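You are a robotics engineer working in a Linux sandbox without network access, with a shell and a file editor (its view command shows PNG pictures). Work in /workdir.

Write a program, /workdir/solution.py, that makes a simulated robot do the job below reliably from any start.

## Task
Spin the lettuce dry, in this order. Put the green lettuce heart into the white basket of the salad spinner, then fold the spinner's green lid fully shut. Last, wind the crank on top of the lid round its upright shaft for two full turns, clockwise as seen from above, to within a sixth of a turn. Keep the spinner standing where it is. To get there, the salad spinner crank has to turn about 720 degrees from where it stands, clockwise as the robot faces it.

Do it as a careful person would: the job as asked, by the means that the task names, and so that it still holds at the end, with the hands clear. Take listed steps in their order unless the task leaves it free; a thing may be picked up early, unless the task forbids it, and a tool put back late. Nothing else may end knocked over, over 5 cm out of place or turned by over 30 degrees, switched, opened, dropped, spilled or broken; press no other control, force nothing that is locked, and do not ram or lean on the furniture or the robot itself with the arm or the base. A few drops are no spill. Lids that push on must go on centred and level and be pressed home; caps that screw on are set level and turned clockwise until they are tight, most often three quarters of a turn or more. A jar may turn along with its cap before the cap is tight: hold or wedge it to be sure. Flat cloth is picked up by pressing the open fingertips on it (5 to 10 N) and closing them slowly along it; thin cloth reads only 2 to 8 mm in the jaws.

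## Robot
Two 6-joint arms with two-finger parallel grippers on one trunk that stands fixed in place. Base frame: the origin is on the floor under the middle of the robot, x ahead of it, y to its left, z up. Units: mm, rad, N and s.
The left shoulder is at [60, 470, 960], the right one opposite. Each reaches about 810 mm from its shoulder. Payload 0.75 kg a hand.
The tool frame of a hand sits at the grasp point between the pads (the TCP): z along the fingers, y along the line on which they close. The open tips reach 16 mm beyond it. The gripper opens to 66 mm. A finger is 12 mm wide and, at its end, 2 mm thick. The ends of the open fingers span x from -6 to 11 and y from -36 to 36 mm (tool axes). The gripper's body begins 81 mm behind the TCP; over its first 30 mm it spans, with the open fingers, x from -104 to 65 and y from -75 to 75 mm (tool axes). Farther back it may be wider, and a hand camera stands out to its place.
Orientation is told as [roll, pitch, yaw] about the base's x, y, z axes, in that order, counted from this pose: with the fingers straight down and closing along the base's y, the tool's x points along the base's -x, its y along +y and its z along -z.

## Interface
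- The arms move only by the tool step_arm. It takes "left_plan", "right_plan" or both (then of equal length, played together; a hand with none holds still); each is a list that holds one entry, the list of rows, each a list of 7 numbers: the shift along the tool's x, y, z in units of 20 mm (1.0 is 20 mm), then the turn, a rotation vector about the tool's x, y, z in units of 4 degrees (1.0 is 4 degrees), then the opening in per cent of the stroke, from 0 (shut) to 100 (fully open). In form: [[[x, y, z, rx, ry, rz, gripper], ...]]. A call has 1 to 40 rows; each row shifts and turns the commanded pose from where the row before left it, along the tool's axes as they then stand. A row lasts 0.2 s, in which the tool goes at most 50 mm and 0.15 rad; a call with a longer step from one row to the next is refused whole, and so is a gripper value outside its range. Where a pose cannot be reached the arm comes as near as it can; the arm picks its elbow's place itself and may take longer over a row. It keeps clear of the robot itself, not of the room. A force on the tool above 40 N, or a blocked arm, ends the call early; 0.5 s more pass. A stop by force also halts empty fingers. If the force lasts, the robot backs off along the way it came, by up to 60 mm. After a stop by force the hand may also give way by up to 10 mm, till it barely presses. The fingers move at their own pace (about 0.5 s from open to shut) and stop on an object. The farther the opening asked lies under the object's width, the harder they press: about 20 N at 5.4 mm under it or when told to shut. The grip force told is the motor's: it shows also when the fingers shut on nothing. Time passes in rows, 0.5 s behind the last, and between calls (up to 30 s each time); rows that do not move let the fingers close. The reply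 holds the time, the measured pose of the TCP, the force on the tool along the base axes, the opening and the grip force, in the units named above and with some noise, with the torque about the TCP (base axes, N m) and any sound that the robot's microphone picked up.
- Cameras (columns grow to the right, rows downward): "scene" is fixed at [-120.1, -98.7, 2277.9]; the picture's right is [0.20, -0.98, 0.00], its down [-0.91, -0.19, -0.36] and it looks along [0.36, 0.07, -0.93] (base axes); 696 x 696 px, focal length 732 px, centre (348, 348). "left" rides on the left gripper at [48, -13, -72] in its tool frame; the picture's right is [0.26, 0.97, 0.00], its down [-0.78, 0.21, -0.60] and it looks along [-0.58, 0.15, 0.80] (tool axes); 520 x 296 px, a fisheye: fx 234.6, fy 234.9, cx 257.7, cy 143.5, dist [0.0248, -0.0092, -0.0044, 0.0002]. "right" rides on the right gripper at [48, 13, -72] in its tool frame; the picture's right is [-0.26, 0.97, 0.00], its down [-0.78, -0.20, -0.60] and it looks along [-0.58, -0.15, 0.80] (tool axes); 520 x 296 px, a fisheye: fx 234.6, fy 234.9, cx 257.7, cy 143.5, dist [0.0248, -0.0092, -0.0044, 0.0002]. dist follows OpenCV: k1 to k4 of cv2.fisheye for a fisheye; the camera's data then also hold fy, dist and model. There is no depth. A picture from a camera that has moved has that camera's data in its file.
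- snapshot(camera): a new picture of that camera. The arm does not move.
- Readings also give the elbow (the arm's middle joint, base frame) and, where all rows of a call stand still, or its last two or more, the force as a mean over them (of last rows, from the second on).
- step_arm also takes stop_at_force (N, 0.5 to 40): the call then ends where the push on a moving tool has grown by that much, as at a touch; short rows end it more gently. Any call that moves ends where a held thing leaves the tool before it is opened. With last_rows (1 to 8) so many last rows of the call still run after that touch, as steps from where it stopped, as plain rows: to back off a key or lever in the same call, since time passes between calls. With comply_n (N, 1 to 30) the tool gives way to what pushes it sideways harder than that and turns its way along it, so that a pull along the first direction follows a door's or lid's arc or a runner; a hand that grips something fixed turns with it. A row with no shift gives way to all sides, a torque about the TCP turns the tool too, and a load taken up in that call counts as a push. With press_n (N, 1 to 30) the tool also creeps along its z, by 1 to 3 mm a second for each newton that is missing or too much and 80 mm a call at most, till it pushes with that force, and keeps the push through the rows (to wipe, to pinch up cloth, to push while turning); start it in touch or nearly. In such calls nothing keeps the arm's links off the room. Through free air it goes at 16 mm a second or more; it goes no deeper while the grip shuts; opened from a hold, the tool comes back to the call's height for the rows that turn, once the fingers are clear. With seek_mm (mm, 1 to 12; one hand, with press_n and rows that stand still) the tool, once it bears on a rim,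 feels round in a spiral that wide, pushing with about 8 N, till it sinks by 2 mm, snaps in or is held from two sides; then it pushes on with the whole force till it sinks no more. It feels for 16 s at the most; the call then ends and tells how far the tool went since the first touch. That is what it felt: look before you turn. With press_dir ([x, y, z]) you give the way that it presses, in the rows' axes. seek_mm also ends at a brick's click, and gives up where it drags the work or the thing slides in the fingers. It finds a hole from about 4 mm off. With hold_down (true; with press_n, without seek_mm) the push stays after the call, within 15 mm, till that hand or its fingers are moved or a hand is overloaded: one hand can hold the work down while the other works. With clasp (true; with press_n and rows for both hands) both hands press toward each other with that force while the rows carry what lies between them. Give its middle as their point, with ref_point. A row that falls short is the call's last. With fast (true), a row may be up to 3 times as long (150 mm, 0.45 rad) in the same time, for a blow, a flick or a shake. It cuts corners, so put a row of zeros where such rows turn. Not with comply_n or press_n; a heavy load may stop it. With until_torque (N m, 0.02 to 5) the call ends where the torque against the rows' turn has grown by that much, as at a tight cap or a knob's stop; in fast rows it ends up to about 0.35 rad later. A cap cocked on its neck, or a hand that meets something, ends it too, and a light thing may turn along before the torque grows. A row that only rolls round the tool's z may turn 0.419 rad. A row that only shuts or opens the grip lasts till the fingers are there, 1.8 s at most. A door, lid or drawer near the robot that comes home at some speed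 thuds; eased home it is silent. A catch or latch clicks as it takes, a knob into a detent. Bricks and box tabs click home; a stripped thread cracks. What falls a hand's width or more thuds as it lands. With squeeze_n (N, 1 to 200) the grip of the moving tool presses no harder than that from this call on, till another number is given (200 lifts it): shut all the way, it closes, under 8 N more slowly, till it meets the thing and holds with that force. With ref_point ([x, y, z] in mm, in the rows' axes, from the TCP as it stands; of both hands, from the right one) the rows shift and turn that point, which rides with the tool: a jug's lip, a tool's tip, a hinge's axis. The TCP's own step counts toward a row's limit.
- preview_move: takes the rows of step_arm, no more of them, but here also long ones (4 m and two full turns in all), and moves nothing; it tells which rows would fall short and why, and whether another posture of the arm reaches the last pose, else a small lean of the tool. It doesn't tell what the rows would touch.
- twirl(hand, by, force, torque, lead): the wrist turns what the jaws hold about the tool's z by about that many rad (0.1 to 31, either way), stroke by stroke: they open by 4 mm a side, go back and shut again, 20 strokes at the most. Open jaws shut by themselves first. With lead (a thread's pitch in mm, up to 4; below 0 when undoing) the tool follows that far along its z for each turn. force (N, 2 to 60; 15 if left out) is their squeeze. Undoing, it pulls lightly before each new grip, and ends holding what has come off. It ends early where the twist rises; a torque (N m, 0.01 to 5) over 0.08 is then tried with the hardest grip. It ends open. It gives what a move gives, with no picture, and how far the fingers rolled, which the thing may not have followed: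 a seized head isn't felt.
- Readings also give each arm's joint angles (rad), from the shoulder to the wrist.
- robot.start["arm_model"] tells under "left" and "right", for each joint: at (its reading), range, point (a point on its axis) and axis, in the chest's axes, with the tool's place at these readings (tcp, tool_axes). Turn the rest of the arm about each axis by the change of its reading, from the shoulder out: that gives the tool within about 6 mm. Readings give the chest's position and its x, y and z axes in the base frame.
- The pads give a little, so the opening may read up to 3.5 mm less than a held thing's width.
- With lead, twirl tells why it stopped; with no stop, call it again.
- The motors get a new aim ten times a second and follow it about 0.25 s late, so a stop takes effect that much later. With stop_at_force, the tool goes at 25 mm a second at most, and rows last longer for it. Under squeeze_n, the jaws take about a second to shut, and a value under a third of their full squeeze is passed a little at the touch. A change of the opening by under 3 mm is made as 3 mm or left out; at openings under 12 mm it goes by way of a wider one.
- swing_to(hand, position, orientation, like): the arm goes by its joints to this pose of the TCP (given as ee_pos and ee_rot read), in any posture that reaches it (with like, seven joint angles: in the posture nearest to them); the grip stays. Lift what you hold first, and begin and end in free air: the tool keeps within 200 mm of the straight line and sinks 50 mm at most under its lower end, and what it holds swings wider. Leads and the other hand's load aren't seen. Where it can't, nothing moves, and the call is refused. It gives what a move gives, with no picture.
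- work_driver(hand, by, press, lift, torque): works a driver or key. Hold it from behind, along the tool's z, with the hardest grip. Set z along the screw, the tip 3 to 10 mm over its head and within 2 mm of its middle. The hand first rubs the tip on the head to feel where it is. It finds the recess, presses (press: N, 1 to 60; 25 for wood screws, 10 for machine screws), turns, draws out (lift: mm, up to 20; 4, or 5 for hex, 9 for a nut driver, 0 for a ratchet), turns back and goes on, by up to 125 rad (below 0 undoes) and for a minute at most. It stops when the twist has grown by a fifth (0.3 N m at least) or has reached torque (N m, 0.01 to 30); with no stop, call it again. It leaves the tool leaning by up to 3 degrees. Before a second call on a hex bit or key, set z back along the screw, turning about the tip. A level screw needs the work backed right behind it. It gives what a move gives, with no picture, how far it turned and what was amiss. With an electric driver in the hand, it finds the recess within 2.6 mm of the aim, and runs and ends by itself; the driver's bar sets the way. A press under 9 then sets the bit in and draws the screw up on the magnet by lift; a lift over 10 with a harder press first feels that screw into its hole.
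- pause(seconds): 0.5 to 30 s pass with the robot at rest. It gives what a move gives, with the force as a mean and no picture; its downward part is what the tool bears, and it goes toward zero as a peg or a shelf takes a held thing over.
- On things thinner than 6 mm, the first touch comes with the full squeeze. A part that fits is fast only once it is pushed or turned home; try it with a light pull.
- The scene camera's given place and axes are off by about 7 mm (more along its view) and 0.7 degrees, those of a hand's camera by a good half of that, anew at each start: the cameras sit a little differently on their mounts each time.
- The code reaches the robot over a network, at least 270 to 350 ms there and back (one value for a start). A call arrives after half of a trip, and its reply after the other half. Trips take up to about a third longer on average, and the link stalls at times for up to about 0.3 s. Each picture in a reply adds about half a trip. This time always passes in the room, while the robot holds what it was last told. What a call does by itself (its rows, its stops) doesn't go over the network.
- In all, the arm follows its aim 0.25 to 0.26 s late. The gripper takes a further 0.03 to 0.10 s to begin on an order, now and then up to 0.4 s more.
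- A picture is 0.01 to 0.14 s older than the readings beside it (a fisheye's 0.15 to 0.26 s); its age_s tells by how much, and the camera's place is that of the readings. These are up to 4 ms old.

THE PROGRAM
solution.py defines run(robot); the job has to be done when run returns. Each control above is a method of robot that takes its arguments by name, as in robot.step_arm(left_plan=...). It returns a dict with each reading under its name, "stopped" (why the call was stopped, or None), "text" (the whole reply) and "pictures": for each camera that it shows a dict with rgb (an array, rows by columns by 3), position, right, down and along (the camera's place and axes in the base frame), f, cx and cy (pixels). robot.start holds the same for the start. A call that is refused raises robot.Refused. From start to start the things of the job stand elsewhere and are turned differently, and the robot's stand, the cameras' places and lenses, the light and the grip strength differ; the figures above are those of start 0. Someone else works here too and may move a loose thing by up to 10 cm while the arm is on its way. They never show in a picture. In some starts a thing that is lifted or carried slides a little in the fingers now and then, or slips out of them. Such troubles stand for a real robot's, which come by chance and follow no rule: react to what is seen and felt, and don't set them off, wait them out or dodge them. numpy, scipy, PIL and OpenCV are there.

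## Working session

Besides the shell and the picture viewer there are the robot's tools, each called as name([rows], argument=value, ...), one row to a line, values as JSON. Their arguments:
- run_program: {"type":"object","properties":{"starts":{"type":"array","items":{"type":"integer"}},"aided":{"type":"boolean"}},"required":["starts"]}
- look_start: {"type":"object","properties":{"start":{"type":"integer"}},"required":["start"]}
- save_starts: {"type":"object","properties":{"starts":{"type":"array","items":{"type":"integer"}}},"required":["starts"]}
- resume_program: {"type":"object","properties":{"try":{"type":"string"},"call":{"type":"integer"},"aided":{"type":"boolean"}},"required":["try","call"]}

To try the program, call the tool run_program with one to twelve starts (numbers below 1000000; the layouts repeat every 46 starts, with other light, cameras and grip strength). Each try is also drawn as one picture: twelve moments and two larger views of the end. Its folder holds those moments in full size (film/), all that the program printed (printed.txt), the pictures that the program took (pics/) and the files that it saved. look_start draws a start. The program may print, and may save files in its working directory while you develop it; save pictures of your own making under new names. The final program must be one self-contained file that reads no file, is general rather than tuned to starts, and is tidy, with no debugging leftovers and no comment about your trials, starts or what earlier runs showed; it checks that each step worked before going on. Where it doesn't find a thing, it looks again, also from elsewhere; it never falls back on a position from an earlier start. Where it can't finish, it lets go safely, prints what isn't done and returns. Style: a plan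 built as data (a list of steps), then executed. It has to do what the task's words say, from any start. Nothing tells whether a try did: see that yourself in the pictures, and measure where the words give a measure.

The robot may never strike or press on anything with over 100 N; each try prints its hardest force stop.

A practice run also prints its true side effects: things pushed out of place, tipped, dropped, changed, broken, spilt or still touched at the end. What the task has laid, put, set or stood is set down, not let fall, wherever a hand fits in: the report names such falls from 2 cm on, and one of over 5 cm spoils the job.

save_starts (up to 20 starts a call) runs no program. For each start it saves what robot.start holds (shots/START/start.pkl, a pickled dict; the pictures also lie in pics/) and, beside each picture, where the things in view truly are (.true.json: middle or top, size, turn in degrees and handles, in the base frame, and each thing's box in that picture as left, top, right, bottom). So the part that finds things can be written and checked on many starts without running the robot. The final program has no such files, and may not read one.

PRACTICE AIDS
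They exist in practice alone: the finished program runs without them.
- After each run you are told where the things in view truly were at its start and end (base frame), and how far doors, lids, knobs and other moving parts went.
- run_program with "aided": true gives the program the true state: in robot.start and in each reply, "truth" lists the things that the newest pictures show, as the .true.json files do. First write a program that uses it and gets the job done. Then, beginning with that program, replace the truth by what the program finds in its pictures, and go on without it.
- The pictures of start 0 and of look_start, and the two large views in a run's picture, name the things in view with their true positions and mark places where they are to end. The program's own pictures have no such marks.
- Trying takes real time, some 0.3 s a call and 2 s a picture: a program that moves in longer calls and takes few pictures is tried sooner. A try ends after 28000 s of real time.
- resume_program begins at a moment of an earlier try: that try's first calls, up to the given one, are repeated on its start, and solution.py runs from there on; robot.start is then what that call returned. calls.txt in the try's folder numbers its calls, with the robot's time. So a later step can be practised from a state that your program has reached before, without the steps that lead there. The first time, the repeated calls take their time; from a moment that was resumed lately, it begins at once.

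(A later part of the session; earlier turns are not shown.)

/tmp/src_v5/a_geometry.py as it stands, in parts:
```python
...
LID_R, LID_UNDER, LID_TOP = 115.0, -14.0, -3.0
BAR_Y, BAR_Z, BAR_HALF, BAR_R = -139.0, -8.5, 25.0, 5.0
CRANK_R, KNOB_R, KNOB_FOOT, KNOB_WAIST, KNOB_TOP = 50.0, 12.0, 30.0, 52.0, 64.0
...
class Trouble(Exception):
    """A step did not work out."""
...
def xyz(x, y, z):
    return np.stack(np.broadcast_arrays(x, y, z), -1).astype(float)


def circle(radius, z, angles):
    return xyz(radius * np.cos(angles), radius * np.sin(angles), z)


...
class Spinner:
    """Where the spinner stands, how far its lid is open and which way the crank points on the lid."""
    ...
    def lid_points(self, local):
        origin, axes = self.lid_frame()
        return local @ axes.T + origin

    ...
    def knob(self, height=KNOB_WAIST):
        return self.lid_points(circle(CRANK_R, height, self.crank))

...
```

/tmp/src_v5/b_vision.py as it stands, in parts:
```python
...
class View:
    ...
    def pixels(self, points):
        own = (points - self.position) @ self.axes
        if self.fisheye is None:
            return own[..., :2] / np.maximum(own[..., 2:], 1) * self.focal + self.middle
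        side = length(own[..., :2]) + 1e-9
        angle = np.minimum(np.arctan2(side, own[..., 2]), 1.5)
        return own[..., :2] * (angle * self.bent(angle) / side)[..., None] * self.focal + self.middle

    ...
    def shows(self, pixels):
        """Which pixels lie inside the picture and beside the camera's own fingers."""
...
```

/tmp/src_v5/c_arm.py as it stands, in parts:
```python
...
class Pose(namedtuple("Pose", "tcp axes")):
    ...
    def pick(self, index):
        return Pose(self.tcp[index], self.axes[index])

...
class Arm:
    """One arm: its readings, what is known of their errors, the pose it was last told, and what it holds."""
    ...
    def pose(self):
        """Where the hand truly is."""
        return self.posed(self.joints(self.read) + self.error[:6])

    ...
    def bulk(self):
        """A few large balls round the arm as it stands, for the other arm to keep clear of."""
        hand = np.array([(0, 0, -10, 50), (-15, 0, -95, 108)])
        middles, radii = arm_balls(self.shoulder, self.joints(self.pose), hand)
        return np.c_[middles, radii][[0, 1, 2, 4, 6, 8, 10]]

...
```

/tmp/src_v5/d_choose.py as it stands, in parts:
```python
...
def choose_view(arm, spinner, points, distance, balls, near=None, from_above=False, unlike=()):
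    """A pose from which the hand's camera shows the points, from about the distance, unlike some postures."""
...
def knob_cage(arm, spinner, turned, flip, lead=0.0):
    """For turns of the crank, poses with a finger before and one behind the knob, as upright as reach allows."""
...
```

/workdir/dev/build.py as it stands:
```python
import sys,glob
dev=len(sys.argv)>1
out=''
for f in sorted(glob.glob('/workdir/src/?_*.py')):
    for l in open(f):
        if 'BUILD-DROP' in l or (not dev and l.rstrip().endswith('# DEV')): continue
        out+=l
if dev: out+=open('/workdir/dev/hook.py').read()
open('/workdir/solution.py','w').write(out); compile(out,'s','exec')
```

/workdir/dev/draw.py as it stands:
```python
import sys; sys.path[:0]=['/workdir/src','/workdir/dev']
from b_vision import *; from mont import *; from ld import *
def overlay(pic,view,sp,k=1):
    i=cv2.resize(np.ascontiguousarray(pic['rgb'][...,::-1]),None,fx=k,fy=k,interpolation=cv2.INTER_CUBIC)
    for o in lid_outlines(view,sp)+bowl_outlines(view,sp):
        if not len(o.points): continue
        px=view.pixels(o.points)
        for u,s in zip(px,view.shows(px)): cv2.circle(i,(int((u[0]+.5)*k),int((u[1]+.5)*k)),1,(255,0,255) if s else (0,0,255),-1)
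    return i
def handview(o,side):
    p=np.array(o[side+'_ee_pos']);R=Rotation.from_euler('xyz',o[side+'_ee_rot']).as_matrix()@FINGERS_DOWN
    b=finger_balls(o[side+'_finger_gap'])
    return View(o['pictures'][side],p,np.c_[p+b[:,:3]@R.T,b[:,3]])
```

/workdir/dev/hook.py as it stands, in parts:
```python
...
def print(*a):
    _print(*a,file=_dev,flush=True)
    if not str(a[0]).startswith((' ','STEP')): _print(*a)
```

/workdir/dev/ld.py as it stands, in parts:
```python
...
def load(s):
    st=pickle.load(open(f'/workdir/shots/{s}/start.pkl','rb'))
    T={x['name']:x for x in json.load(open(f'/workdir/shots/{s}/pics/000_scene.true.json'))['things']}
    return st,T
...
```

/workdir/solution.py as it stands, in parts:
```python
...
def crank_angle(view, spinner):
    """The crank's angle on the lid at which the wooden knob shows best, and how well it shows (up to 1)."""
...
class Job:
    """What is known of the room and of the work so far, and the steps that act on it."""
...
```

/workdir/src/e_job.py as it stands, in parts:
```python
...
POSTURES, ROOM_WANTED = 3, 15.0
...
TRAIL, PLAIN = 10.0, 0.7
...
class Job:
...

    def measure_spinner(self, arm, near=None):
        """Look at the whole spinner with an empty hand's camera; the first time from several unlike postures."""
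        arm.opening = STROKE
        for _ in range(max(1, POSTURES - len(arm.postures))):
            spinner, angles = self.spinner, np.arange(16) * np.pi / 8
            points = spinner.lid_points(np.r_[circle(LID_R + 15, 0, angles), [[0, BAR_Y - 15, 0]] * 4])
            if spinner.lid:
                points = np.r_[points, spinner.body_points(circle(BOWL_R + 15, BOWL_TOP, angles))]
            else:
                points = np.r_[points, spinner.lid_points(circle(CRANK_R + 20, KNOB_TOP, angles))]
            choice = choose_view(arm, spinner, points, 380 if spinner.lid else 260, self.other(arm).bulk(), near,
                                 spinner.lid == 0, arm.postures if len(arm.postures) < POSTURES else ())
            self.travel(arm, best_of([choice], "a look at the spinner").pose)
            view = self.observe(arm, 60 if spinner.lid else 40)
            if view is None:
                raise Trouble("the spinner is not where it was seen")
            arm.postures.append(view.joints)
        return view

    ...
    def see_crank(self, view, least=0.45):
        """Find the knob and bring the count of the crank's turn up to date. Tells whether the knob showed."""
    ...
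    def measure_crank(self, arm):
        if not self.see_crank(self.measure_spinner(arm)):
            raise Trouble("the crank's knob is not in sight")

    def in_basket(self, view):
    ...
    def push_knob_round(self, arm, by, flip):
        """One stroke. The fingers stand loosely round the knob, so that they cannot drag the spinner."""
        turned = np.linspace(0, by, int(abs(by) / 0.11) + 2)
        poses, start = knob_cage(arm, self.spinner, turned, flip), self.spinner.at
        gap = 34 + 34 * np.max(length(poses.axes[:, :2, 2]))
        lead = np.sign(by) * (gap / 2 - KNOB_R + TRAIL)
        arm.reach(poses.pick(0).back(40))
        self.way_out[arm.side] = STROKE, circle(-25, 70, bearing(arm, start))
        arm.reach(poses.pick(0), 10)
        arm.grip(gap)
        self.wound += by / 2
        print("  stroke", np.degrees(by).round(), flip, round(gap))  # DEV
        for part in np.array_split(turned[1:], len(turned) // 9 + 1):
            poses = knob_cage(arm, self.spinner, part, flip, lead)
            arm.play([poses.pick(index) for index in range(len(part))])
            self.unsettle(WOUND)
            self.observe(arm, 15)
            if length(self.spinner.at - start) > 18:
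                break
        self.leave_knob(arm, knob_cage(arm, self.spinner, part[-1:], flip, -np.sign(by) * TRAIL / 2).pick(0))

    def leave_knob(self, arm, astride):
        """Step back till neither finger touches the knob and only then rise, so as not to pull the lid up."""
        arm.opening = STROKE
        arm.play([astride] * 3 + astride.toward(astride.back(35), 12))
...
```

run_program(starts=[231,353,325,329,343,328,326,348,331,347], aided=true)

```text
start 231: the program ran to its end; ended at 355 s after 155 calls; force stops 1, the hardest at 40 N; side effects: none; picture: runs/030_start231/film.png
truly, at the start (base frame, mm): lettuce heart middle [454.0, -215.0, 766.0]; salad spinner middle [561.0, 77.0, 806.0], turned -2.0 degrees; salad spinner lid middle [566.0, 200.0, 1001.0], turned to 95.0 degrees (shut 0.0, open 95.0); salad spinner crank middle [606.0, 241.0, 996.0], turned to 0.0 degrees (shut 0.0, open 360.0)
truly, at the end (base frame, mm): lettuce heart middle [516.0, 102.0, 774.0]; salad spinner middle [561.0, 81.0, 806.0], turned -1.0 degrees; salad spinner lid middle [561.0, 71.0, 870.0], turned to -0.0 degrees (shut 0.0, open 95.0); salad spinner crank middle [599.0, 69.0, 912.0], turned to -725.0 degrees (shut 0.0, open 360.0)
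truly, parts that move: salad spinner lid turns from 0 (shut) to 95 (open) degrees: 95 at the start, -0 to 95 on the way, -0 at the end; salad spinner crank turns from 0 (shut) to 360 (open) degrees: 0 at the start, -725 to 8.8 on the way, -725 at the end; salad spinner basket turns from 0 (shut) to 360 (open) degrees: 0.1 at the start, -2175.1 to 26.5 on the way, -2175.1 at the end
Done: the lettuce is in the basket, the lid is shut and the crank has made two turns.

start 353: the program ran to its end; ended at 373 s after 157 calls; force stops 0; side effects: none; picture: runs/030_start353/film.png
truly, at the start (base frame, mm): lettuce heart middle [604.0, -315.0, 766.0]; salad spinner middle [548.0, 23.0, 806.0], turned 142.0 degrees; salad spinner lid middle [473.0, -75.0, 1001.0], turned to 95.0 degrees (shut 0.0, open 95.0); salad spinner crank middle [417.0, -85.0, 996.0], turned to 0.0 degrees (shut 0.0, open 360.0)
truly, at the end (base frame, mm): lettuce heart middle [524.0, 35.0, 774.0]; salad spinner middle [540.0, 19.0, 806.0], turned 135.0 degrees; salad spinner lid middle [547.0, 26.0, 870.0], turned to -0.0 degrees (shut 0.0, open 95.0); salad spinner crank middle [514.0, 47.0, 912.0], turned to -709.8 degrees (shut 0.0, open 360.0)
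truly, parts that move: salad spinner lid turns from 0 (shut) to 95 (open) degrees: 95 at the start, -0 to 95 on the way, -0 at the end; salad spinner crank turns from 0 (shut) to 360 (open) degrees: 0 at the start, -709.8 to 7 on the way, -709.8 at the end; salad spinner basket turns from 0 (shut) to 360 (open) degrees: 0.1 at the start, -2129.3 to 21.1 on the way, -2129.3 at the end
wind the crank two turns clockwise: the crank's knob is not in sight
Done: the lettuce is in the basket, the lid is shut and the crank has made two turns.

start 325: the program ran to its end; ended at 276 s after 134 calls; force stops 0; side effects: none; picture: runs/030_start325/film.png
truly, at the start (base frame, mm): lettuce heart middle [721.0, -149.0, 766.0]; salad spinner middle [477.0, -5.0, 806.0], turned 56.0 degrees; salad spinner lid middle [375.0, 64.0, 1001.0], turned to 95.0 degrees (shut 0.0, open 95.0); salad spinner crank middle [362.0, 119.0, 996.0], turned to 0.0 degrees (shut 0.0, open 360.0)
truly, at the end (base frame, mm): salad spinner middle [478.0, -5.0, 806.0], turned 55.0 degrees; salad spinner lid middle [486.0, -11.0, 870.0], turned to -0.0 degrees (shut 0.0, open 95.0); salad spinner crank middle [503.0, 23.0, 912.0], turned to -715.1 degrees (shut 0.0, open 360.0)
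truly, parts that move: salad spinner lid turns from 0 (shut) to 95 (open) degrees: 95 at the start, -0 to 95 on the way, -0 at the end; salad spinner crank turns from 0 (shut) to 360 (open) degrees: 0 at the start, -715.1 to 6.3 on the way, -715.1 at the end; salad spinner basket turns from 0 (shut) to 360 (open) degrees: 0.1 at the start, -2145.3 to 18.9 on the way, -2145.3 at the end
Done: the lettuce is in the basket, the lid is shut and the crank has made two turns.

start 329: the program ran to its end; ended at 333 s after 150 calls; force stops 0; side effects: none; picture: runs/030_start329/film.png
truly, at the start (base frame, mm): lettuce heart middle [454.0, -215.0, 766.0]; salad spinner middle [533.0, 79.0, 806.0], turned -15.0 degrees; salad spinner lid middle [566.0, 198.0, 1001.0], turned to 95.0 degrees (shut 0.0, open 95.0); salad spinner crank middle [613.0, 228.0, 996.0], turned to 0.0 degrees (shut 0.0, open 360.0)
truly, at the end (base frame, mm): lettuce heart middle [552.0, 30.0, 774.0]; salad spinner middle [533.0, 79.0, 806.0], turned -16.0 degrees; salad spinner lid middle [530.0, 69.0, 870.0], turned to -0.0 degrees (shut 0.0, open 95.0); salad spinner crank middle [567.0, 59.0, 912.0], turned to -722.9 degrees (shut 0.0, open 360.0)
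truly, parts that move: salad spinner lid turns from 0 (shut) to 95 (open) degrees: 95 at the start, -0 to 95 on the way, -0 at the end; salad spinner crank turns from 0 (shut) to 360 (open) degrees: 0 at the start, -722.9 to 8.3 on the way, -722.9 at the end; salad spinner basket turns from 0 (shut) to 360 (open) degrees: 0.1 at the start, -2168.7 to 24.9 on the way, -2168.7 at the end
Done: the lettuce is in the basket, the lid is shut and the crank has made two turns.

start 343: the program ran to its end; ended at 268 s after 127 calls; force stops 0; side effects: none; picture: runs/030_start343/film.png
truly, at the start (base frame, mm): lettuce heart middle [454.0, -265.0, 766.0]; salad spinner middle [431.0, 24.0, 806.0], turned 58.0 degrees; salad spinner lid middle [327.0, 90.0, 1001.0], turned to 95.0 degrees (shut 0.0, open 95.0); salad spinner crank middle [311.0, 144.0, 996.0], turned to 0.0 degrees (shut 0.0, open 360.0)
truly, at the end (base frame, mm): lettuce heart middle [467.0, 12.0, 774.0]; salad spinner middle [431.0, 25.0, 806.0], turned 58.0 degrees; salad spinner lid middle [439.0, 19.0, 870.0], turned to -0.0 degrees (shut 0.0, open 95.0); salad spinner crank middle [464.0, 48.0, 912.0], turned to -730.5 degrees (shut 0.0, open 360.0)
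truly, parts that move: salad spinner lid turns from 0 (shut) to 95 (open) degrees: 95 at the start, -0 to 95 on the way, -0 at the end; salad spinner crank turns from 0 (shut) to 360 (open) degrees: 0 at the start, -730.5 to 3 on the way, -730.5 at the end; salad spinner basket turns from 0 (shut) to 360 (open) degrees: 0.1 at the start, -2191.5 to 8.9 on the way, -2191.5 at the end
Done: the lettuce is in the basket, the lid is shut and the crank has made two turns.

start 328: the program ran to its end; ended at 339 s after 147 calls; force stops 0; side effects: none; picture: runs/030_start328/film.png
truly, at the start (base frame, mm): lettuce heart middle [404.0, -215.0, 766.0]; salad spinner middle [439.0, 46.0, 806.0], turned 101.0 degrees; salad spinner lid middle [318.0, 23.0, 1001.0], turned to 95.0 degrees (shut 0.0, open 95.0); salad spinner crank middle [270.0, 53.0, 996.0], turned to 0.0 degrees (shut 0.0, open 360.0)
truly, at the end (base frame, mm): salad spinner middle [438.0, 45.0, 806.0], turned 99.0 degrees; salad spinner lid middle [448.0, 47.0, 870.0], turned to -0.0 degrees (shut 0.0, open 95.0); salad spinner crank middle [444.0, 85.0, 912.0], turned to -726.0 degrees (shut 0.0, open 360.0)
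truly, parts that move: salad spinner lid turns from 0 (shut) to 95 (open) degrees: 95 at the start, -0 to 95 on the way, -0 at the end; salad spinner crank turns from 0 (shut) to 360 (open) degrees: 0 at the start, -726 to 6.6 on the way, -726 at the end; salad spinner basket turns from 0 (shut) to 360 (open) degrees: 0.1 at the start, -2178 to 19.9 on the way, -2178 at the end
Done: the lettuce is in the basket, the lid is shut and the crank has made two turns.

start 326: the program ran to its end; ended at 331 s after 150 calls; force stops 0; side effects: none; picture: runs/030_start326/film.png
truly, at the start (base frame, mm): lettuce heart middle [404.0, -215.0, 766.0]; salad spinner middle [450.0, 59.0, 806.0], turned 100.0 degrees; salad spinner lid middle [329.0, 38.0, 1001.0], turned to 95.0 degrees (shut 0.0, open 95.0); salad spinner crank middle [281.0, 68.0, 996.0], turned to 0.0 degrees (shut 0.0, open 360.0)
truly, at the end (base frame, mm): lettuce heart middle [468.0, 63.0, 774.0]; salad spinner middle [450.0, 59.0, 806.0], turned 99.0 degrees; salad spinner lid middle [460.0, 60.0, 870.0], turned to -0.0 degrees (shut 0.0, open 95.0); salad spinner crank middle [457.0, 98.0, 912.0], turned to -728.2 degrees (shut 0.0, open 360.0)
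truly, parts that move: salad spinner lid turns from 0 (shut) to 95 (open) degrees: 95 at the start, -0 to 95 on the way, -0 at the end; salad spinner crank turns from 0 (shut) to 360 (open) degrees: 0 at the start, -728.2 to 4.7 on the way, -728.2 at the end; salad spinner basket turns from 0 (shut) to 360 (open) degrees: 0.1 at the start, -2184.6 to 14.2 on the way, -2184.6 at the end
Done: the lettuce is in the basket, the lid is shut and the crank has made two turns.

start 348: the program ran to its end; ended at 303 s after 136 calls; force stops 0; side effects: none; picture: runs/030_start348/film.png
truly, at the start (base frame, mm): lettuce heart middle [354.0, -365.0, 766.0]; salad spinner middle [399.0, -19.0, 806.0], turned -52.0 degrees; salad spinner lid middle [496.0, 57.0, 1001.0], turned to 95.0 degrees (shut 0.0, open 95.0); salad spinner crank middle [553.0, 54.0, 996.0], turned to 0.0 degrees (shut 0.0, open 360.0); lemon middle [521.0, -457.0, 779.0]
truly, at the end (base frame, mm): lettuce heart middle [391.0, -14.0, 774.0]; salad spinner middle [402.0, -18.0, 806.0], turned -53.0 degrees; salad spinner lid middle [394.0, -24.0, 870.0], turned to -0.0 degrees (shut 0.0, open 95.0); salad spinner crank middle [412.0, -57.0, 912.0], turned to -730.7 degrees (shut 0.0, open 360.0); lemon middle [521.0, -457.0, 779.0]
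truly, parts that move: salad spinner lid turns from 0 (shut) to 95 (open) degrees: 95 at the start, -0 to 95 on the way, -0 at the end; salad spinner crank turns from 0 (shut) to 360 (open) degrees: 0 at the start, -730.7 to 9.3 on the way, -730.7 at the end; salad spinner basket turns from 0 (shut) to 360 (open) degrees: 0.1 at the start, -2192.1 to 27.8 on the way, -2192.1 at the end
Done: the lettuce is in the basket, the lid is shut and the crank has made two turns.

start 331: the program ran to its end; ended at 280 s after 127 calls; force stops 0; side effects: none; picture: runs/030_start331/film.png
truly, at the start (base frame, mm): lettuce heart middle [354.0, -215.0, 766.0]; salad spinner middle [303.0, -32.0, 806.0], turned -167.0 degrees; salad spinner lid middle [330.0, -152.0, 1001.0], turned to 95.0 degrees (shut 0.0, open 95.0); salad spinner crank middle [303.0, -202.0, 995.0], turned to 0.6 degrees (shut 0.0, open 360.0)
truly, at the end (base frame, mm): salad spinner middle [303.0, -32.0, 806.0], turned -167.0 degrees; salad spinner lid middle [300.0, -22.0, 870.0], turned to -0.0 degrees (shut 0.0, open 95.0); salad spinner crank middle [263.0, -30.0, 912.0], turned to -723.8 degrees (shut 0.0, open 360.0)
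truly, parts that move: salad spinner lid turns from 0 (shut) to 95 (open) degrees: 95 at the start, -0 to 95 on the way, -0 at the end; salad spinner crank turns from 0 (shut) to 360 (open) degrees: 0.6 at the start, -723.8 to 5.2 on the way, -723.8 at the end; salad spinner basket turns from 0 (shut) to 360 (open) degrees: 1.7 at the start, -2171.3 to 15.7 on the way, -2171.3 at the end
Done: the lettuce is in the basket, the lid is shut and the crank has made two turns.

start 347: the program ran to its end; ended at 283 s after 129 calls; force stops 0; side effects: none; picture: runs/030_start347/film.png
truly, at the start (base frame, mm): lettuce heart middle [304.0, -215.0, 766.0]; salad spinner middle [351.0, 86.0, 806.0], turned -92.0 degrees; salad spinner lid middle [474.0, 82.0, 1001.0], turned to 95.0 degrees (shut 0.0, open 95.0); salad spinner crank middle [515.0, 43.0, 996.0], turned to 0.0 degrees (shut 0.0, open 360.0); lemon middle [471.0, -307.0, 779.0]
truly, at the end (base frame, mm): lettuce heart middle [372.0, 94.0, 774.0]; salad spinner middle [351.0, 86.0, 806.0], turned -92.0 degrees; salad spinner lid middle [341.0, 86.0, 870.0], turned to -0.0 degrees (shut 0.0, open 95.0); salad spinner crank middle [338.0, 48.0, 912.0], turned to -725.1 degrees (shut 0.0, open 360.0)
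truly, parts that move: salad spinner lid turns from 0 (shut) to 95 (open) degrees: 95 at the start, -0 to 95 on the way, -0 at the end; salad spinner crank turns from 0 (shut) to 360 (open) degrees: 0 at the start, -725.1 to 0.2 on the way, -725.1 at the end; salad spinner basket turns from 0 (shut) to 360 (open) degrees: 0.1 at the start, -2175.4 to 0.6 on the way, -2175.4 at the end
Done: the lettuce is in the basket, the lid is shut and the crank has made two turns.
```

```bash
cd /workdir; for r in runs/030_*; do echo -n "$(basename $r):$(grep -c 'heard: click' $r/moves.txt) "; done; echo; awk '/STEP fold/{f=1} f' runs/030_start353/dev.txt | cut -c1-140; cat dev/showlog.py
```

```text
030_start231:1 030_start325:1 030_start326:1 030_start328:1 030_start329:1 030_start331:1 030_start343:1 030_start347:1 030_start348:1 030_start353:1 
STEP fold the lid shut
  lid left crank 25
  seen left [-0.3  0.1  0. ] 0.0 [  0.75   0.88 149.  ] 1 dq [ 0.8 -0.3 -0.  -1.9  1.4 -2.4] [ 0.9  0.5 -1.2]
  seen left [-1.1  0.1  0.4] 0.1 [ 0.71  0.45 64.  ] 1 dq [ 0.8 -0.2 -0.  -1.9  1.4 -2.6] [ 1.1 -0.2 -2.1]
  crank 0.0 0.97
  wound 0.0 0.97
  pinch 23.0 [ 0.6 -2.2 -1.2]
  fold 80.0 [ 0.2 -1.2 -3.7] 21.9
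  fold 62.0 [ 1.1  1.8 -2.9] 21.4
  fold 47.0 [ 1.6  0.9 -3.3] 21.2
  fold 32.0 [ 0.9 -0.6 -3.3] 21.2
  fold 17.0 [-1.3 -2.1 -2.8] 21.4
  fold 4.0 [-2.3 -2.2 -3.3] 21.6
  ! 70 ['heard: click']
  shut click 0 [ 0.9 -1.   1.9] 20.7
  let go 0
STEP wind the crank two turns clockwise
      lag 60.0 crank 0.2 h 188.0 [540.0, 19.0, 806.0] 136.0 est 143.0
  seen left [-7.7 -4.7  0. ] -7.5 [ 0.93  0.   89.  ] 3 dq [ 0.8  0.1  0.  -1.8  1.5 -2.6] [ 0.8  0.2 -1.7]
  crank 3.0 0.34
wind the crank two turns clockwise: the crank's knob is not in sight
STEP find the spinner
STEP find the lettuce
STEP share out the work between the hands
STEP pick up the lettuce
STEP pass the lettuce to the hand that fits into the basket
STEP set the lettuce down in the basket
STEP fold the lid shut
STEP wind the crank two turns clockwise
      lag 67.0 crank 0.2 h 170.0 [540.0, 19.0, 806.0] 136.0 est 136.0
  seen left [-19.   -2.8   0. ] -0.1 [ 0.93  0.   86.  ] 2 dq [ 0.9  0.2 -0.1 -1.7  1.5 -2.5] [ 0.7  0.2 -1.6]
  crank -9.0 0.55
  wound -9.0 0.55
      lag 11.0 crank 0.2 h 118.0 [540.0, 19.0, 806.0] 136.0 est 136.0
  seen left [0.9 0.3 0. ] 0.1 [ 0.93  0.   71.  ] 1 dq [ 0.9  0.1 -0.2 -1.7  1.4 -2.5] [ 0.4  0.3 -1.6]
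  crank 0.0 0.98
  wound 0.0 0.98
  stroke -163.0 1 56
      lag -4.0 crank -50.8 h 46.0 [540.0, 20.0, 806.0] 136.0 est 136.0
  seen left [ 1.6 -0.5 -0. ] -0.2 [ 0.87  0.   45.  ] 0 dq [ 0.9  0.  -0.2 -1.7  1.4 -2.5] [ 0.3  0.3 -1.5]
      lag -17.0 crank -104.8 h 46.0 [540.0, 20.0, 806.0] 136.0 est 135.0
  seen left [ 0.3  0.3 -0. ] -0.0 [ 0.83  0.   30.  ] 0 dq [ 0.9  0.  -0.2 -1.7  1.4 -2.5] [ 0.3  0.3 -1.5]
      lag -17.0 crank -135.9 h 41.0 [540.0, 20.0, 806.0] 136.0 est 135.0
  seen left [ 0.9 -0.8 -0. ] 0.0 [ 1.  0. 31.] 0 dq [ 0.9  0.  -0.2 -1.8  1.4 -2.5] [ 0.3  0.3 -1.5]
      lag -1.0 crank -159.8 h 38.0 [540.0, 20.0, 806.0] 136.0 est 136.0
  seen left [-1.2 -0.1  0. ] 0.3 [ 0.85  0.   34.  ] 0 dq [ 0.9  0.  -0.2 -1.8  1.4 -2.5] [ 0.3  0.2 -1.5]
      lag 0.0 crank -160.0 h 110.0 [540.0, 20.0, 806.0] 136.0 est 136.0
  seen left [ 0.4 -0.1  0. ] 0.0 [ 0.96  0.   72.  ] 0 dq [ 0.9  0.1 -0.3 -1.7  1.3 -2.5] [ 0.2  0.3 -1.5]
  crank -158.0 0.97
  wound -158.0 0.97
      lag -8.0 crank -160.0 h 101.0 [540.0, 20.0, 806.0] 136.0 est 136.0
  seen left [ 0.  -0.2  0. ] -0.1 [ 0.79  0.   50.  ] 0 dq [ 0.9  0.1 -0.2 -1.8  1.3 -2.6] [ 0.5  0.1 -1.5]
  crank -160.0 0.93
  wound -160.0 0.93
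  stroke -184.0 -1 57
      lag -1.0 crank -214.0 h 44.0 [540.0, 19.0, 806.0] 135.0 est 136.0
  seen left [-0.7 -0.2  0. ] -0.0 [ 0.85  0.   28.  ] 0 dq [ 0.9  0.1 -0.3 -1.7  1.2 -2.5] [ 0.6  0.2 -1.5]
      lag -10.0 crank -267.6 h 52.0 [540.0, 19.0, 806.0] 135.0 est 136.0
  seen left [ 0.5 -0.6  0. ] 0.0 [ 0.65  0.   20.  ] 0 dq [ 0.9  0.1 -0.3 -1.7  1.2 -2.6] [ 0.6  0.1 -1.5]
      lag -12.0 crank -311.4 h 51.0 [540.0, 19.0, 806.0] 135.0 est 136.0
  seen left [-0.5 -0.1 -0. ] 0.0 [ 1.  0. 34.] 0 dq [ 0.9  0.  -0.3 -1.7  1.2 -2.6] [ 0.6  0.1 -1.5]
      lag -7.0 crank -350.0 h 56.0 [540.0, 19.0, 806.0] 135.0 est 136.0
  seen left [0.4 0.9 0. ] -0.0 [ 1.  0. 33.] 0 dq [ 0.9  0.1 -0.3 -1.7  1.2 -2.6] [ 0.7  0.1 -1.5]
      lag -7.0 crank -350.2 h 119.0 [540.0, 19.0, 806.0] 135.0 est 136.0
  seen left [-0.1  0.1 -0. ] -0.0 [ 1.  0. 37.] 1 dq [ 0.9  0.1 -0.3 -1.6  1.1 -2.5] [ 0.7  0.1 -1.5]
  crank 7.0 0.95
  wound -353.0 0.95
      lag 3.0 crank -350.2 h 118.0 [540.0, 19.0, 806.0] 135.0 est 136.0
  seen left [ 0.2 -0.2  0. ] -1.0 [ 0.92  0.   59.  ] 0 dq [ 0.9  0.2 -0.3 -1.7  1.1 -2.6] [ 0.7  0.1 -1.5]
  crank 11.0 0.98
  wound -349.0 0.98
  stroke -173.0 1 57
      lag -5.0 crank -399.5 h 49.0 [540.0, 20.0, 806.0] 135.0 est 135.0
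  seen left [ 0.8  0.  -0. ] 0.1 [ 0.82  0.   54.  ] 0 dq [ 0.9  0.1 -0.3 -1.7  1.1 -2.5] [ 0.8  0.1 -1.6]
      lag -16.0 crank -453.2 h 44.0 [540.0, 20.0, 806.0] 135.0 est 135.0
  seen left [0.6 0.1 0. ] 0.0 [ 0.76  0.   28.  ] 0 dq [ 0.9  0.1 -0.3 -1.7  1.1 -2.5] [ 0.7  0.1 -1.6]
      lag -19.0 crank -490.7 h 42.0 [540.0, 20.0, 806.0] 135.0 est 135.0
  seen left [ 0.3 -0.3 -0. ] 0.0 [ 1.  0. 32.] 0 dq [ 0.9  0.1 -0.3 -1.7  1.1 -2.6] [ 0.8  0.1 -1.6]
      lag -4.0 crank -522.0 h 39.0 [540.0, 20.0, 806.0] 135.0 est 135.0
  seen left [-0.5 -0.7 -0. ] 0.4 [ 0.87  0.   34.  ] 0 dq [ 0.9  0.1 -0.3 -1.7  1.1 -2.5] [ 0.7  0.1 -1.6]
      lag -4.0 crank -522.7 h 110.0 [540.0, 20.0, 806.0] 135.0 est 135.0
  seen left [-0.3  0.3  0. ] -0.2 [ 0.95  0.   72.  ] 0 dq [ 0.9  0.2 -0.2 -1.7  1.  -2.5] [ 0.7  0.1 -1.6]
  crank -160.0 0.96
  wound -520.0 0.96
      lag -8.0 crank -522.7 h 99.0 [540.0, 20.0, 806.0] 135.0 est 135.0
  seen left [0.1 0.  0. ] 0.0 [ 0.78  0.   50.  ] 0 dq [ 0.9  0.2 -0.2 -1.7  1.  -2.5] [ 0.8  0.1 -1.6]
  crank -163.0 0.97
  wound -523.0 0.97
  stroke -177.0 -1 57
      lag 1.0 crank -576.6 h 47.0 [540.0, 19.0, 806.0] 135.0 est 135.0
  seen left [-0.9 -0.3  0. ] -0.0 [ 0.82  0.   28.  ] 0 dq [ 0.9  0.1 -0.2 -1.6  1.  -2.5] [ 0.8  0.1 -1.6]
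      lag -7.0 crank -622.9 h 49.0 [540.0, 19.0, 806.0] 135.0 est 135.0
  seen left [ 0.8 -0.5  0. ] 0.0 [ 0.65  0.   20.  ] 0 dq [ 0.9  0.1 -0.2 -1.6  1.  -2.5] [ 0.8  0.1 -1.6]
      lag -11.0 crank -667.0 h 52.0 [540.0, 19.0, 806.0] 135.0 est 135.0
  seen left [-0.6  0.2 -0. ] 0.0 [ 1.  0. 34.] 0 dq [ 0.9  0.1 -0.3 -1.6  1.  -2.5] [ 0.8  0.1 -1.6]
      lag -10.0 crank -709.7 h 55.0 [540.0, 19.0, 806.0] 135.0 est 135.0
  seen left [0.8 0.2 0. ] -0.0 [ 1.  0. 34.] 0 dq [ 0.8  0.1 -0.2 -1.6  0.9 -2.5] [ 0.8  0.1 -1.6]
      lag -10.0 crank -709.8 h 118.0 [540.0, 19.0, 806.0] 135.0 est 135.0
  seen left [-0.1 -0.  -0. ] -0.0 [ 1.  0. 38.] 1 dq [ 0.9  0.2 -0.2 -1.6  0.8 -2.4] [ 0.8  0.1 -1.6]
  crank 9.0 0.95
  wound -711.0 0.95
STEP take the hands clear
Done: the lettuce is in the basket, the lid is shut and the crank has made two turns.
import sys,pickle; sys.path[:0]=['/workdir/src','/workdir/dev']
from draw import *
run=sys.argv[1]; log=pickle.load(open(run+'/log.pkl','rb'))
sel=[int(a) for a in sys.argv[2:]]
ims=[]
for d in log:
    for cam,p in d['pictures'].items():
        if sel and d['n'] not in sel: continue
        if not sel and cam=='scene': continue
        i=np.ascontiguousarray(p['rgb'][...,::-1]).copy()
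        cv2.putText(i,f"{d['n']} {cam}",(5,20),0,0.6,(0,0,255),2); ims.append(i)
cv2.imwrite('/tmp/log.png',mont(ims,3))
print([(d['n'],list(d['pictures'])) for d in log])
```

View /workdir/runs/030_start353/film.png

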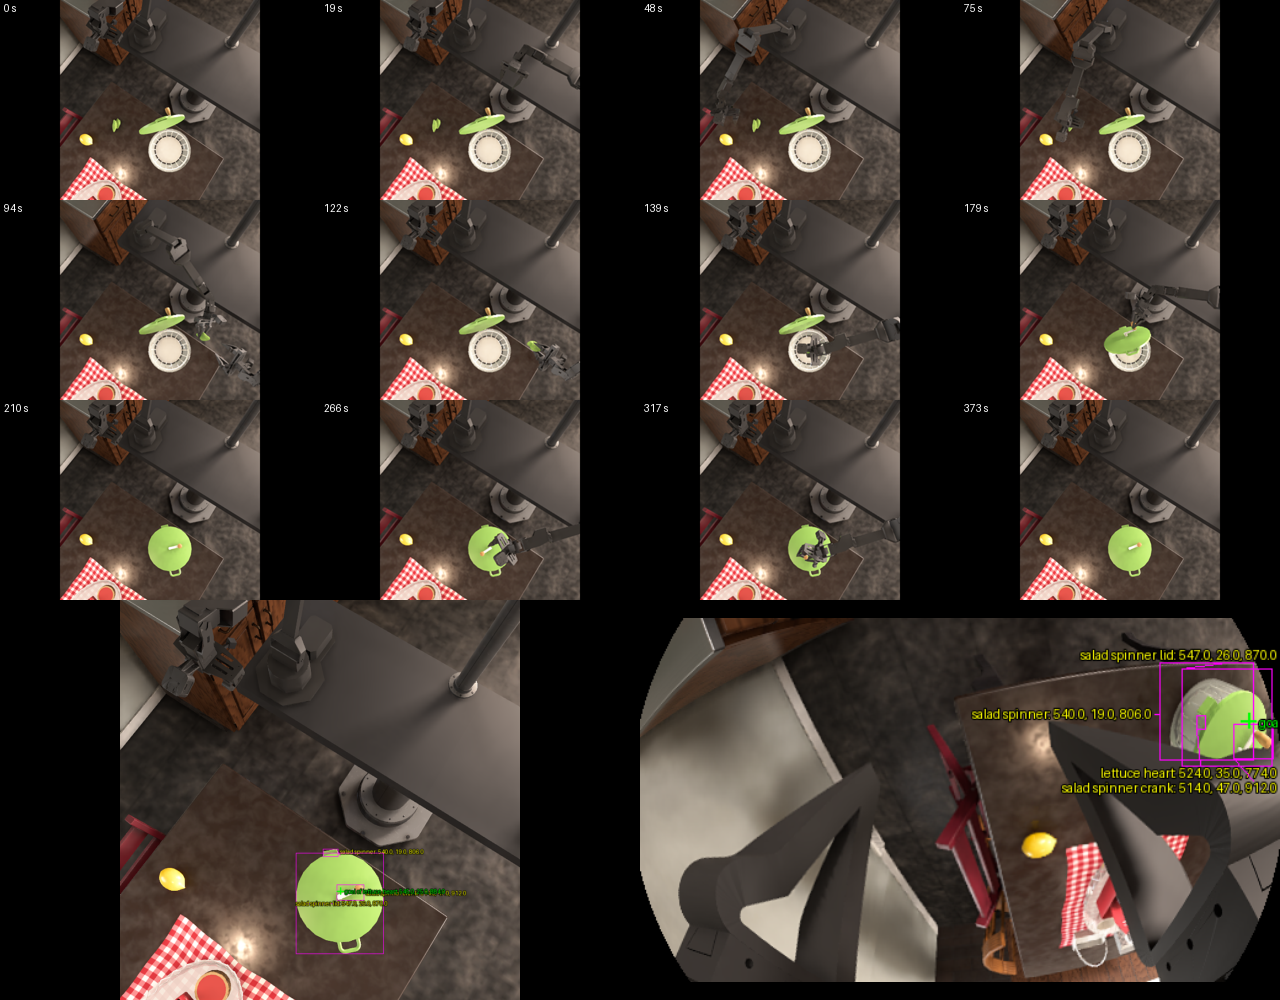

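```bash
cd /workdir; python3 - <<'EOF'
import pickle
log=pickle.load(open('runs/030_start353/log.pkl','rb'))
print([(d['n'],list(d['pictures'])) for d in log if 65<d['n']<95])
EOF
python3 dev/showlog.py runs/030_start353 $(python3 -c "
import pickle
log=pickle.load(open('runs/030_start353/log.pkl','rb'))
print(*[d['n'] for d in log if 70<d['n']<90 and 'scene' not in d['pictures']][:3])") >/dev/null; grep -n "def crank_angle" -A42 src/b_vision.py; grep -h "^  crank" runs/030_*/dev.txt | awk '{print $3}' | sort -n | head -20 | tr '\n' ' '
```

```text
[(76, ['left']), (78, ['scene']), (80, ['left']), (82, ['left']), (88, ['left']), (90, ['left']), (92, ['left']), (94, ['left'])]
275:def crank_angle(view, spinner):
276-    """The crank's angle on the lid at which the wooden knob shows best, and how well it shows (up to 1)."""
277-    origin, axes = spinner.lid_frame()
278-    eye = (view.position - origin) @ axes
279-    shifts = xyz(*grid(np.arange(-9, 10, 1.5), [-2, 0, 2]), 0)
280-    finds = []
281-    for angle in np.arange(54) * np.pi / 27:
282-        foot, moves = circle(CRANK_R, 0, angle), shifts @ turn(2, angle).T
283-        if view.lid_in_line(spinner, spinner.lid_points(foot + KNOB_TOP * UP), before=True):
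284-            continue
285-        points, along, out = knob_outline(eye - foot)
286-        outline = Outline(spinner.lid_points(points + foot), along @ axes.T, out @ axes.T, "wood", False, True)
287-        score = np.mean([contrast(view, outline, moves @ axes.T, width) for width in (2, 4, 6)], 0)
288-        x, y, _ = foot + moves[np.argmax(score)]
289-        finds.append((np.arctan2(y, x), score.max()))
290-    return max(finds, key=lambda find: find[1], default=(0.0, 0.0))
291-
292-
293-def search_spinner(view, lid):
294-    """Search the whole table top for the spinner: the bowl's circle first, then the lid round it."""
295-    xs, ys = np.arange(220, 780, 8.0), np.arange(-440, 440, 8.0)
296-    probe = Spinner(xyz(450, 0, 0), 0.0, lid)
297-    places = xyz(*grid(xs, ys), 0)
298-    if lid > 0:
299-        rim, _, floor = bowl_outlines(view, probe)
300-        score = 2 * contrast(view, rim, places - probe.at, 8) + contrast(view, floor, places - probe.at, 8)
301-    else:
302-        score = contrast(view, lid_outlines(view, probe)[0], places - probe.at, 8)
303-    score = score.reshape(len(xs), len(ys))
304-    peaks = np.flatnonzero(score == ndimage.maximum_filter(score, 7))
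305-    shifts = xyz(*grid([-8, 0, 8], [-8, 0, 8]), 0)
306-    guesses = []
307-    for peak in peaks[np.argsort(-score.ravel()[peaks])[:4]]:
308-        for yaw in np.arange(0, 2 * np.pi, 0.07):
309-            guess = Spinner(places[peak], yaw, lid)
310-            disc, handle = (contrast(view, o, shifts, 5) for o in lid_outlines(view, guess))
311-            guesses.append((score.ravel()[peak] + np.max(disc + 0.3 * handle), guess))
312-    return max(guesses, key=lambda g: g[0])[1]
313-
314-
315-Leafy = namedtuple("Leafy", "middle heading size ray angle")
316-
317-
0.34 0.55 0.72 0.76 0.82 0.84 0.85 0.85 0.88 0.88 0.88 0.88 0.9 0.91 0.91 0.91 0.91 0.92 0.92 0.93 
```

View /tmp/log.png

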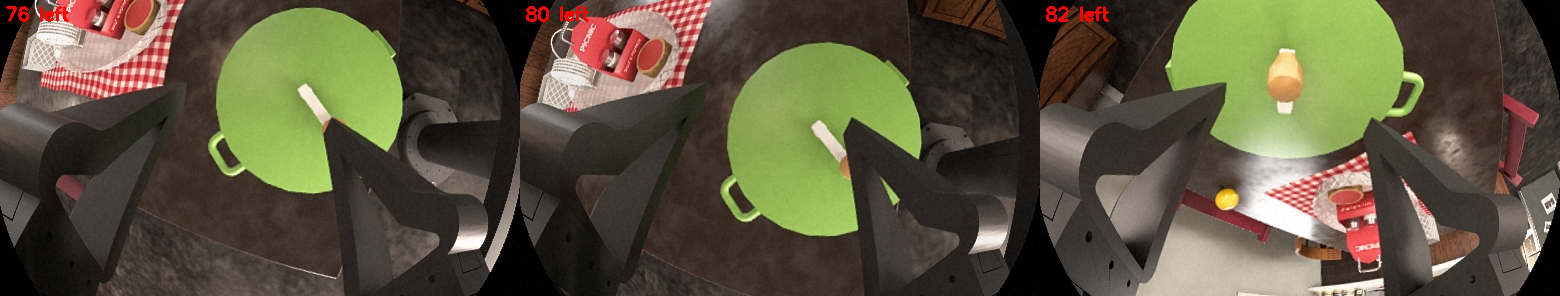

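```bash
cd /workdir; python3 - <<'EOF'
p='src/e_job.py'
s=open(p).read()
def rep(old,new):
    global s
    assert s.count(old)==1,old
    s=s.replace(old,new)
rep('''    def measure_spinner(self, arm, near=None):''','''    def measure_spinner(self, arm, near=None, unlike=()):''')
rep('''                points = np.r_[points, spinner.lid_points(circle(CRANK_R + 20, KNOB_TOP, angles))]
''','''                points = np.r_[points, spinner.lid_points(circle(CRANK_R + 20, KNOB_TOP, angles)),
                               spinner.knob() + circle(KNOB_R + 18, 0, angles)]
''')
rep('''arm.postures if len(arm.postures) < POSTURES else ())''','''arm.postures if len(arm.postures) < POSTURES else unlike)''')
rep('''        if not self.see_crank(self.measure_spinner(arm)):
            raise Trouble("the crank's knob is not in sight")
''','''        """Look for the knob, and from other sides where a finger hides it."""
        tried = []
        for _ in range(POSTURES):
            view = self.measure_spinner(arm, unlike=tried)
            if self.see_crank(view):
                return
            tried.append(view.joints)
        raise Trouble("the crank's knob is not in sight")
''')
rep('''        self.leave_knob(arm, knob_cage(arm, self.spinner, part[-1:], flip, -np.sign(by) * TRAIL / 2).pick(0))

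    def leave_knob(self, arm, astride):
        """Step back till neither finger touches the knob and only then rise, so as not to pull the lid up."""
''','''        self.spinner = replace(self.spinner, crank=self.spinner.crank + part[-1])
        self.leave_knob(arm, knob_cage(arm, self.spinner, np.zeros(1), flip, -np.sign(by) * TRAIL / 2).pick(0))

    def leave_knob(self, arm, astride):
        """Step back till neither finger touches the knob and only then rise, so as not to pull the lid up."""
''')
open(p,'w').write(s)
EOF
grep -n "crank" src/a_geometry.py src/b_vision.py | cut -c1-170
cat > /tmp/t_view.py <<'EOF'
import sys,pickle,glob; sys.path[:0]=['/workdir/src','/workdir/dev']
from e_job import *
class R: pass
r=R(); r.start=pickle.load(open(glob.glob('/workdir/shots/*/start.pkl')[0],'rb'))
arms=[Arm(r,'left'),Arm(r,'right')]
rng=np.random.default_rng(0)
angles=np.arange(16)*np.pi/8
for new in (0,1):
    res=[];rng=np.random.default_rng(0)
    for x,y in ((548,23),(561,77),(477,-5),(590,0),(400,60),(303,-32)):
        for k in range(8):
            sp=Spinner(xyz(x,y,0),rng.uniform(-3,3),0.0); sp=replace(sp,crank=rng.uniform(-3,3))
            arm=arms[y<0]
            points = sp.lid_points(np.r_[circle(LID_R + 15, 0, angles), [[0, BAR_Y - 15, 0]] * 4])
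            points=np.r_[points, sp.lid_points(circle(CRANK_R + 20, KNOB_TOP, angles))]
            n0=len(points)
            kn=sp.knob() + circle(KNOB_R + 18, 0, angles)
            if new: points=np.r_[points,kn]
            c=choose_view(arm,sp,points,260,arms[y>=0].bulk(),None,True)
            sh=lambda P: arm.eye.shows(arm.eye.pixels(((P-c.pose.tcp)@c.pose.axes)[None]))[0].mean()
            res.append((sh(sp.knob()+circle(KNOB_R+5,0,angles)),sh(points[:16]),sh(points[16:20])))
    res=np.array(res); print(new,res.mean(0).round(2),res.min(0).round(2),(res[:,0]<0.8).sum(),(res[:,2]<1).sum())
EOF
python3 /tmp/t_view.py
```

```text
src/a_geometry.py:1:"""Put the lettuce into the salad spinner, fold the lid shut and wind the crank two turns.
src/a_geometry.py:118:    """Where the spinner stands, how far its lid is open and which way the crank points on the lid."""
src/a_geometry.py:122:    crank: float = 0.0
src/a_geometry.py:139:        return self.lid_points(circle(CRANK_R, height, self.crank))
src/a_geometry.py:154:        if "crank" not in skip:
src/a_geometry.py:155:            foot, top = (circle(CRANK_R, h, self.crank) for h in (KNOB_FOOT, KNOB_TOP - 4))
src/b_vision.py:275:def crank_angle(view, spinner):
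src/b_vision.py:276:    """The crank's angle on the lid at which the wooden knob shows best, and how well it shows (up to 1)."""
0 [0.96 0.9  1.  ] [0.38 0.81 1.  ] 4 0
1 [1.   0.88 1.  ] [1.   0.75 1.  ] 0 0
```

```bash
cd /workdir; python3 dev/build.py dev; cat >> solution.py <<'EOF'

_old_see=Job.see_crank; _miss={'n':0}
def _see(self,view,least=0.45):
    if least==0.45 and self.spinner.lid==0 and _miss['n']<2:
        _miss['n']+=1; print('  FAULT knob ignored',crank_angle(view,self.spinner)); return False
    return _old_see(self,view,least)
Job.see_crank=_see
EOF
```

```text
(no output)
```

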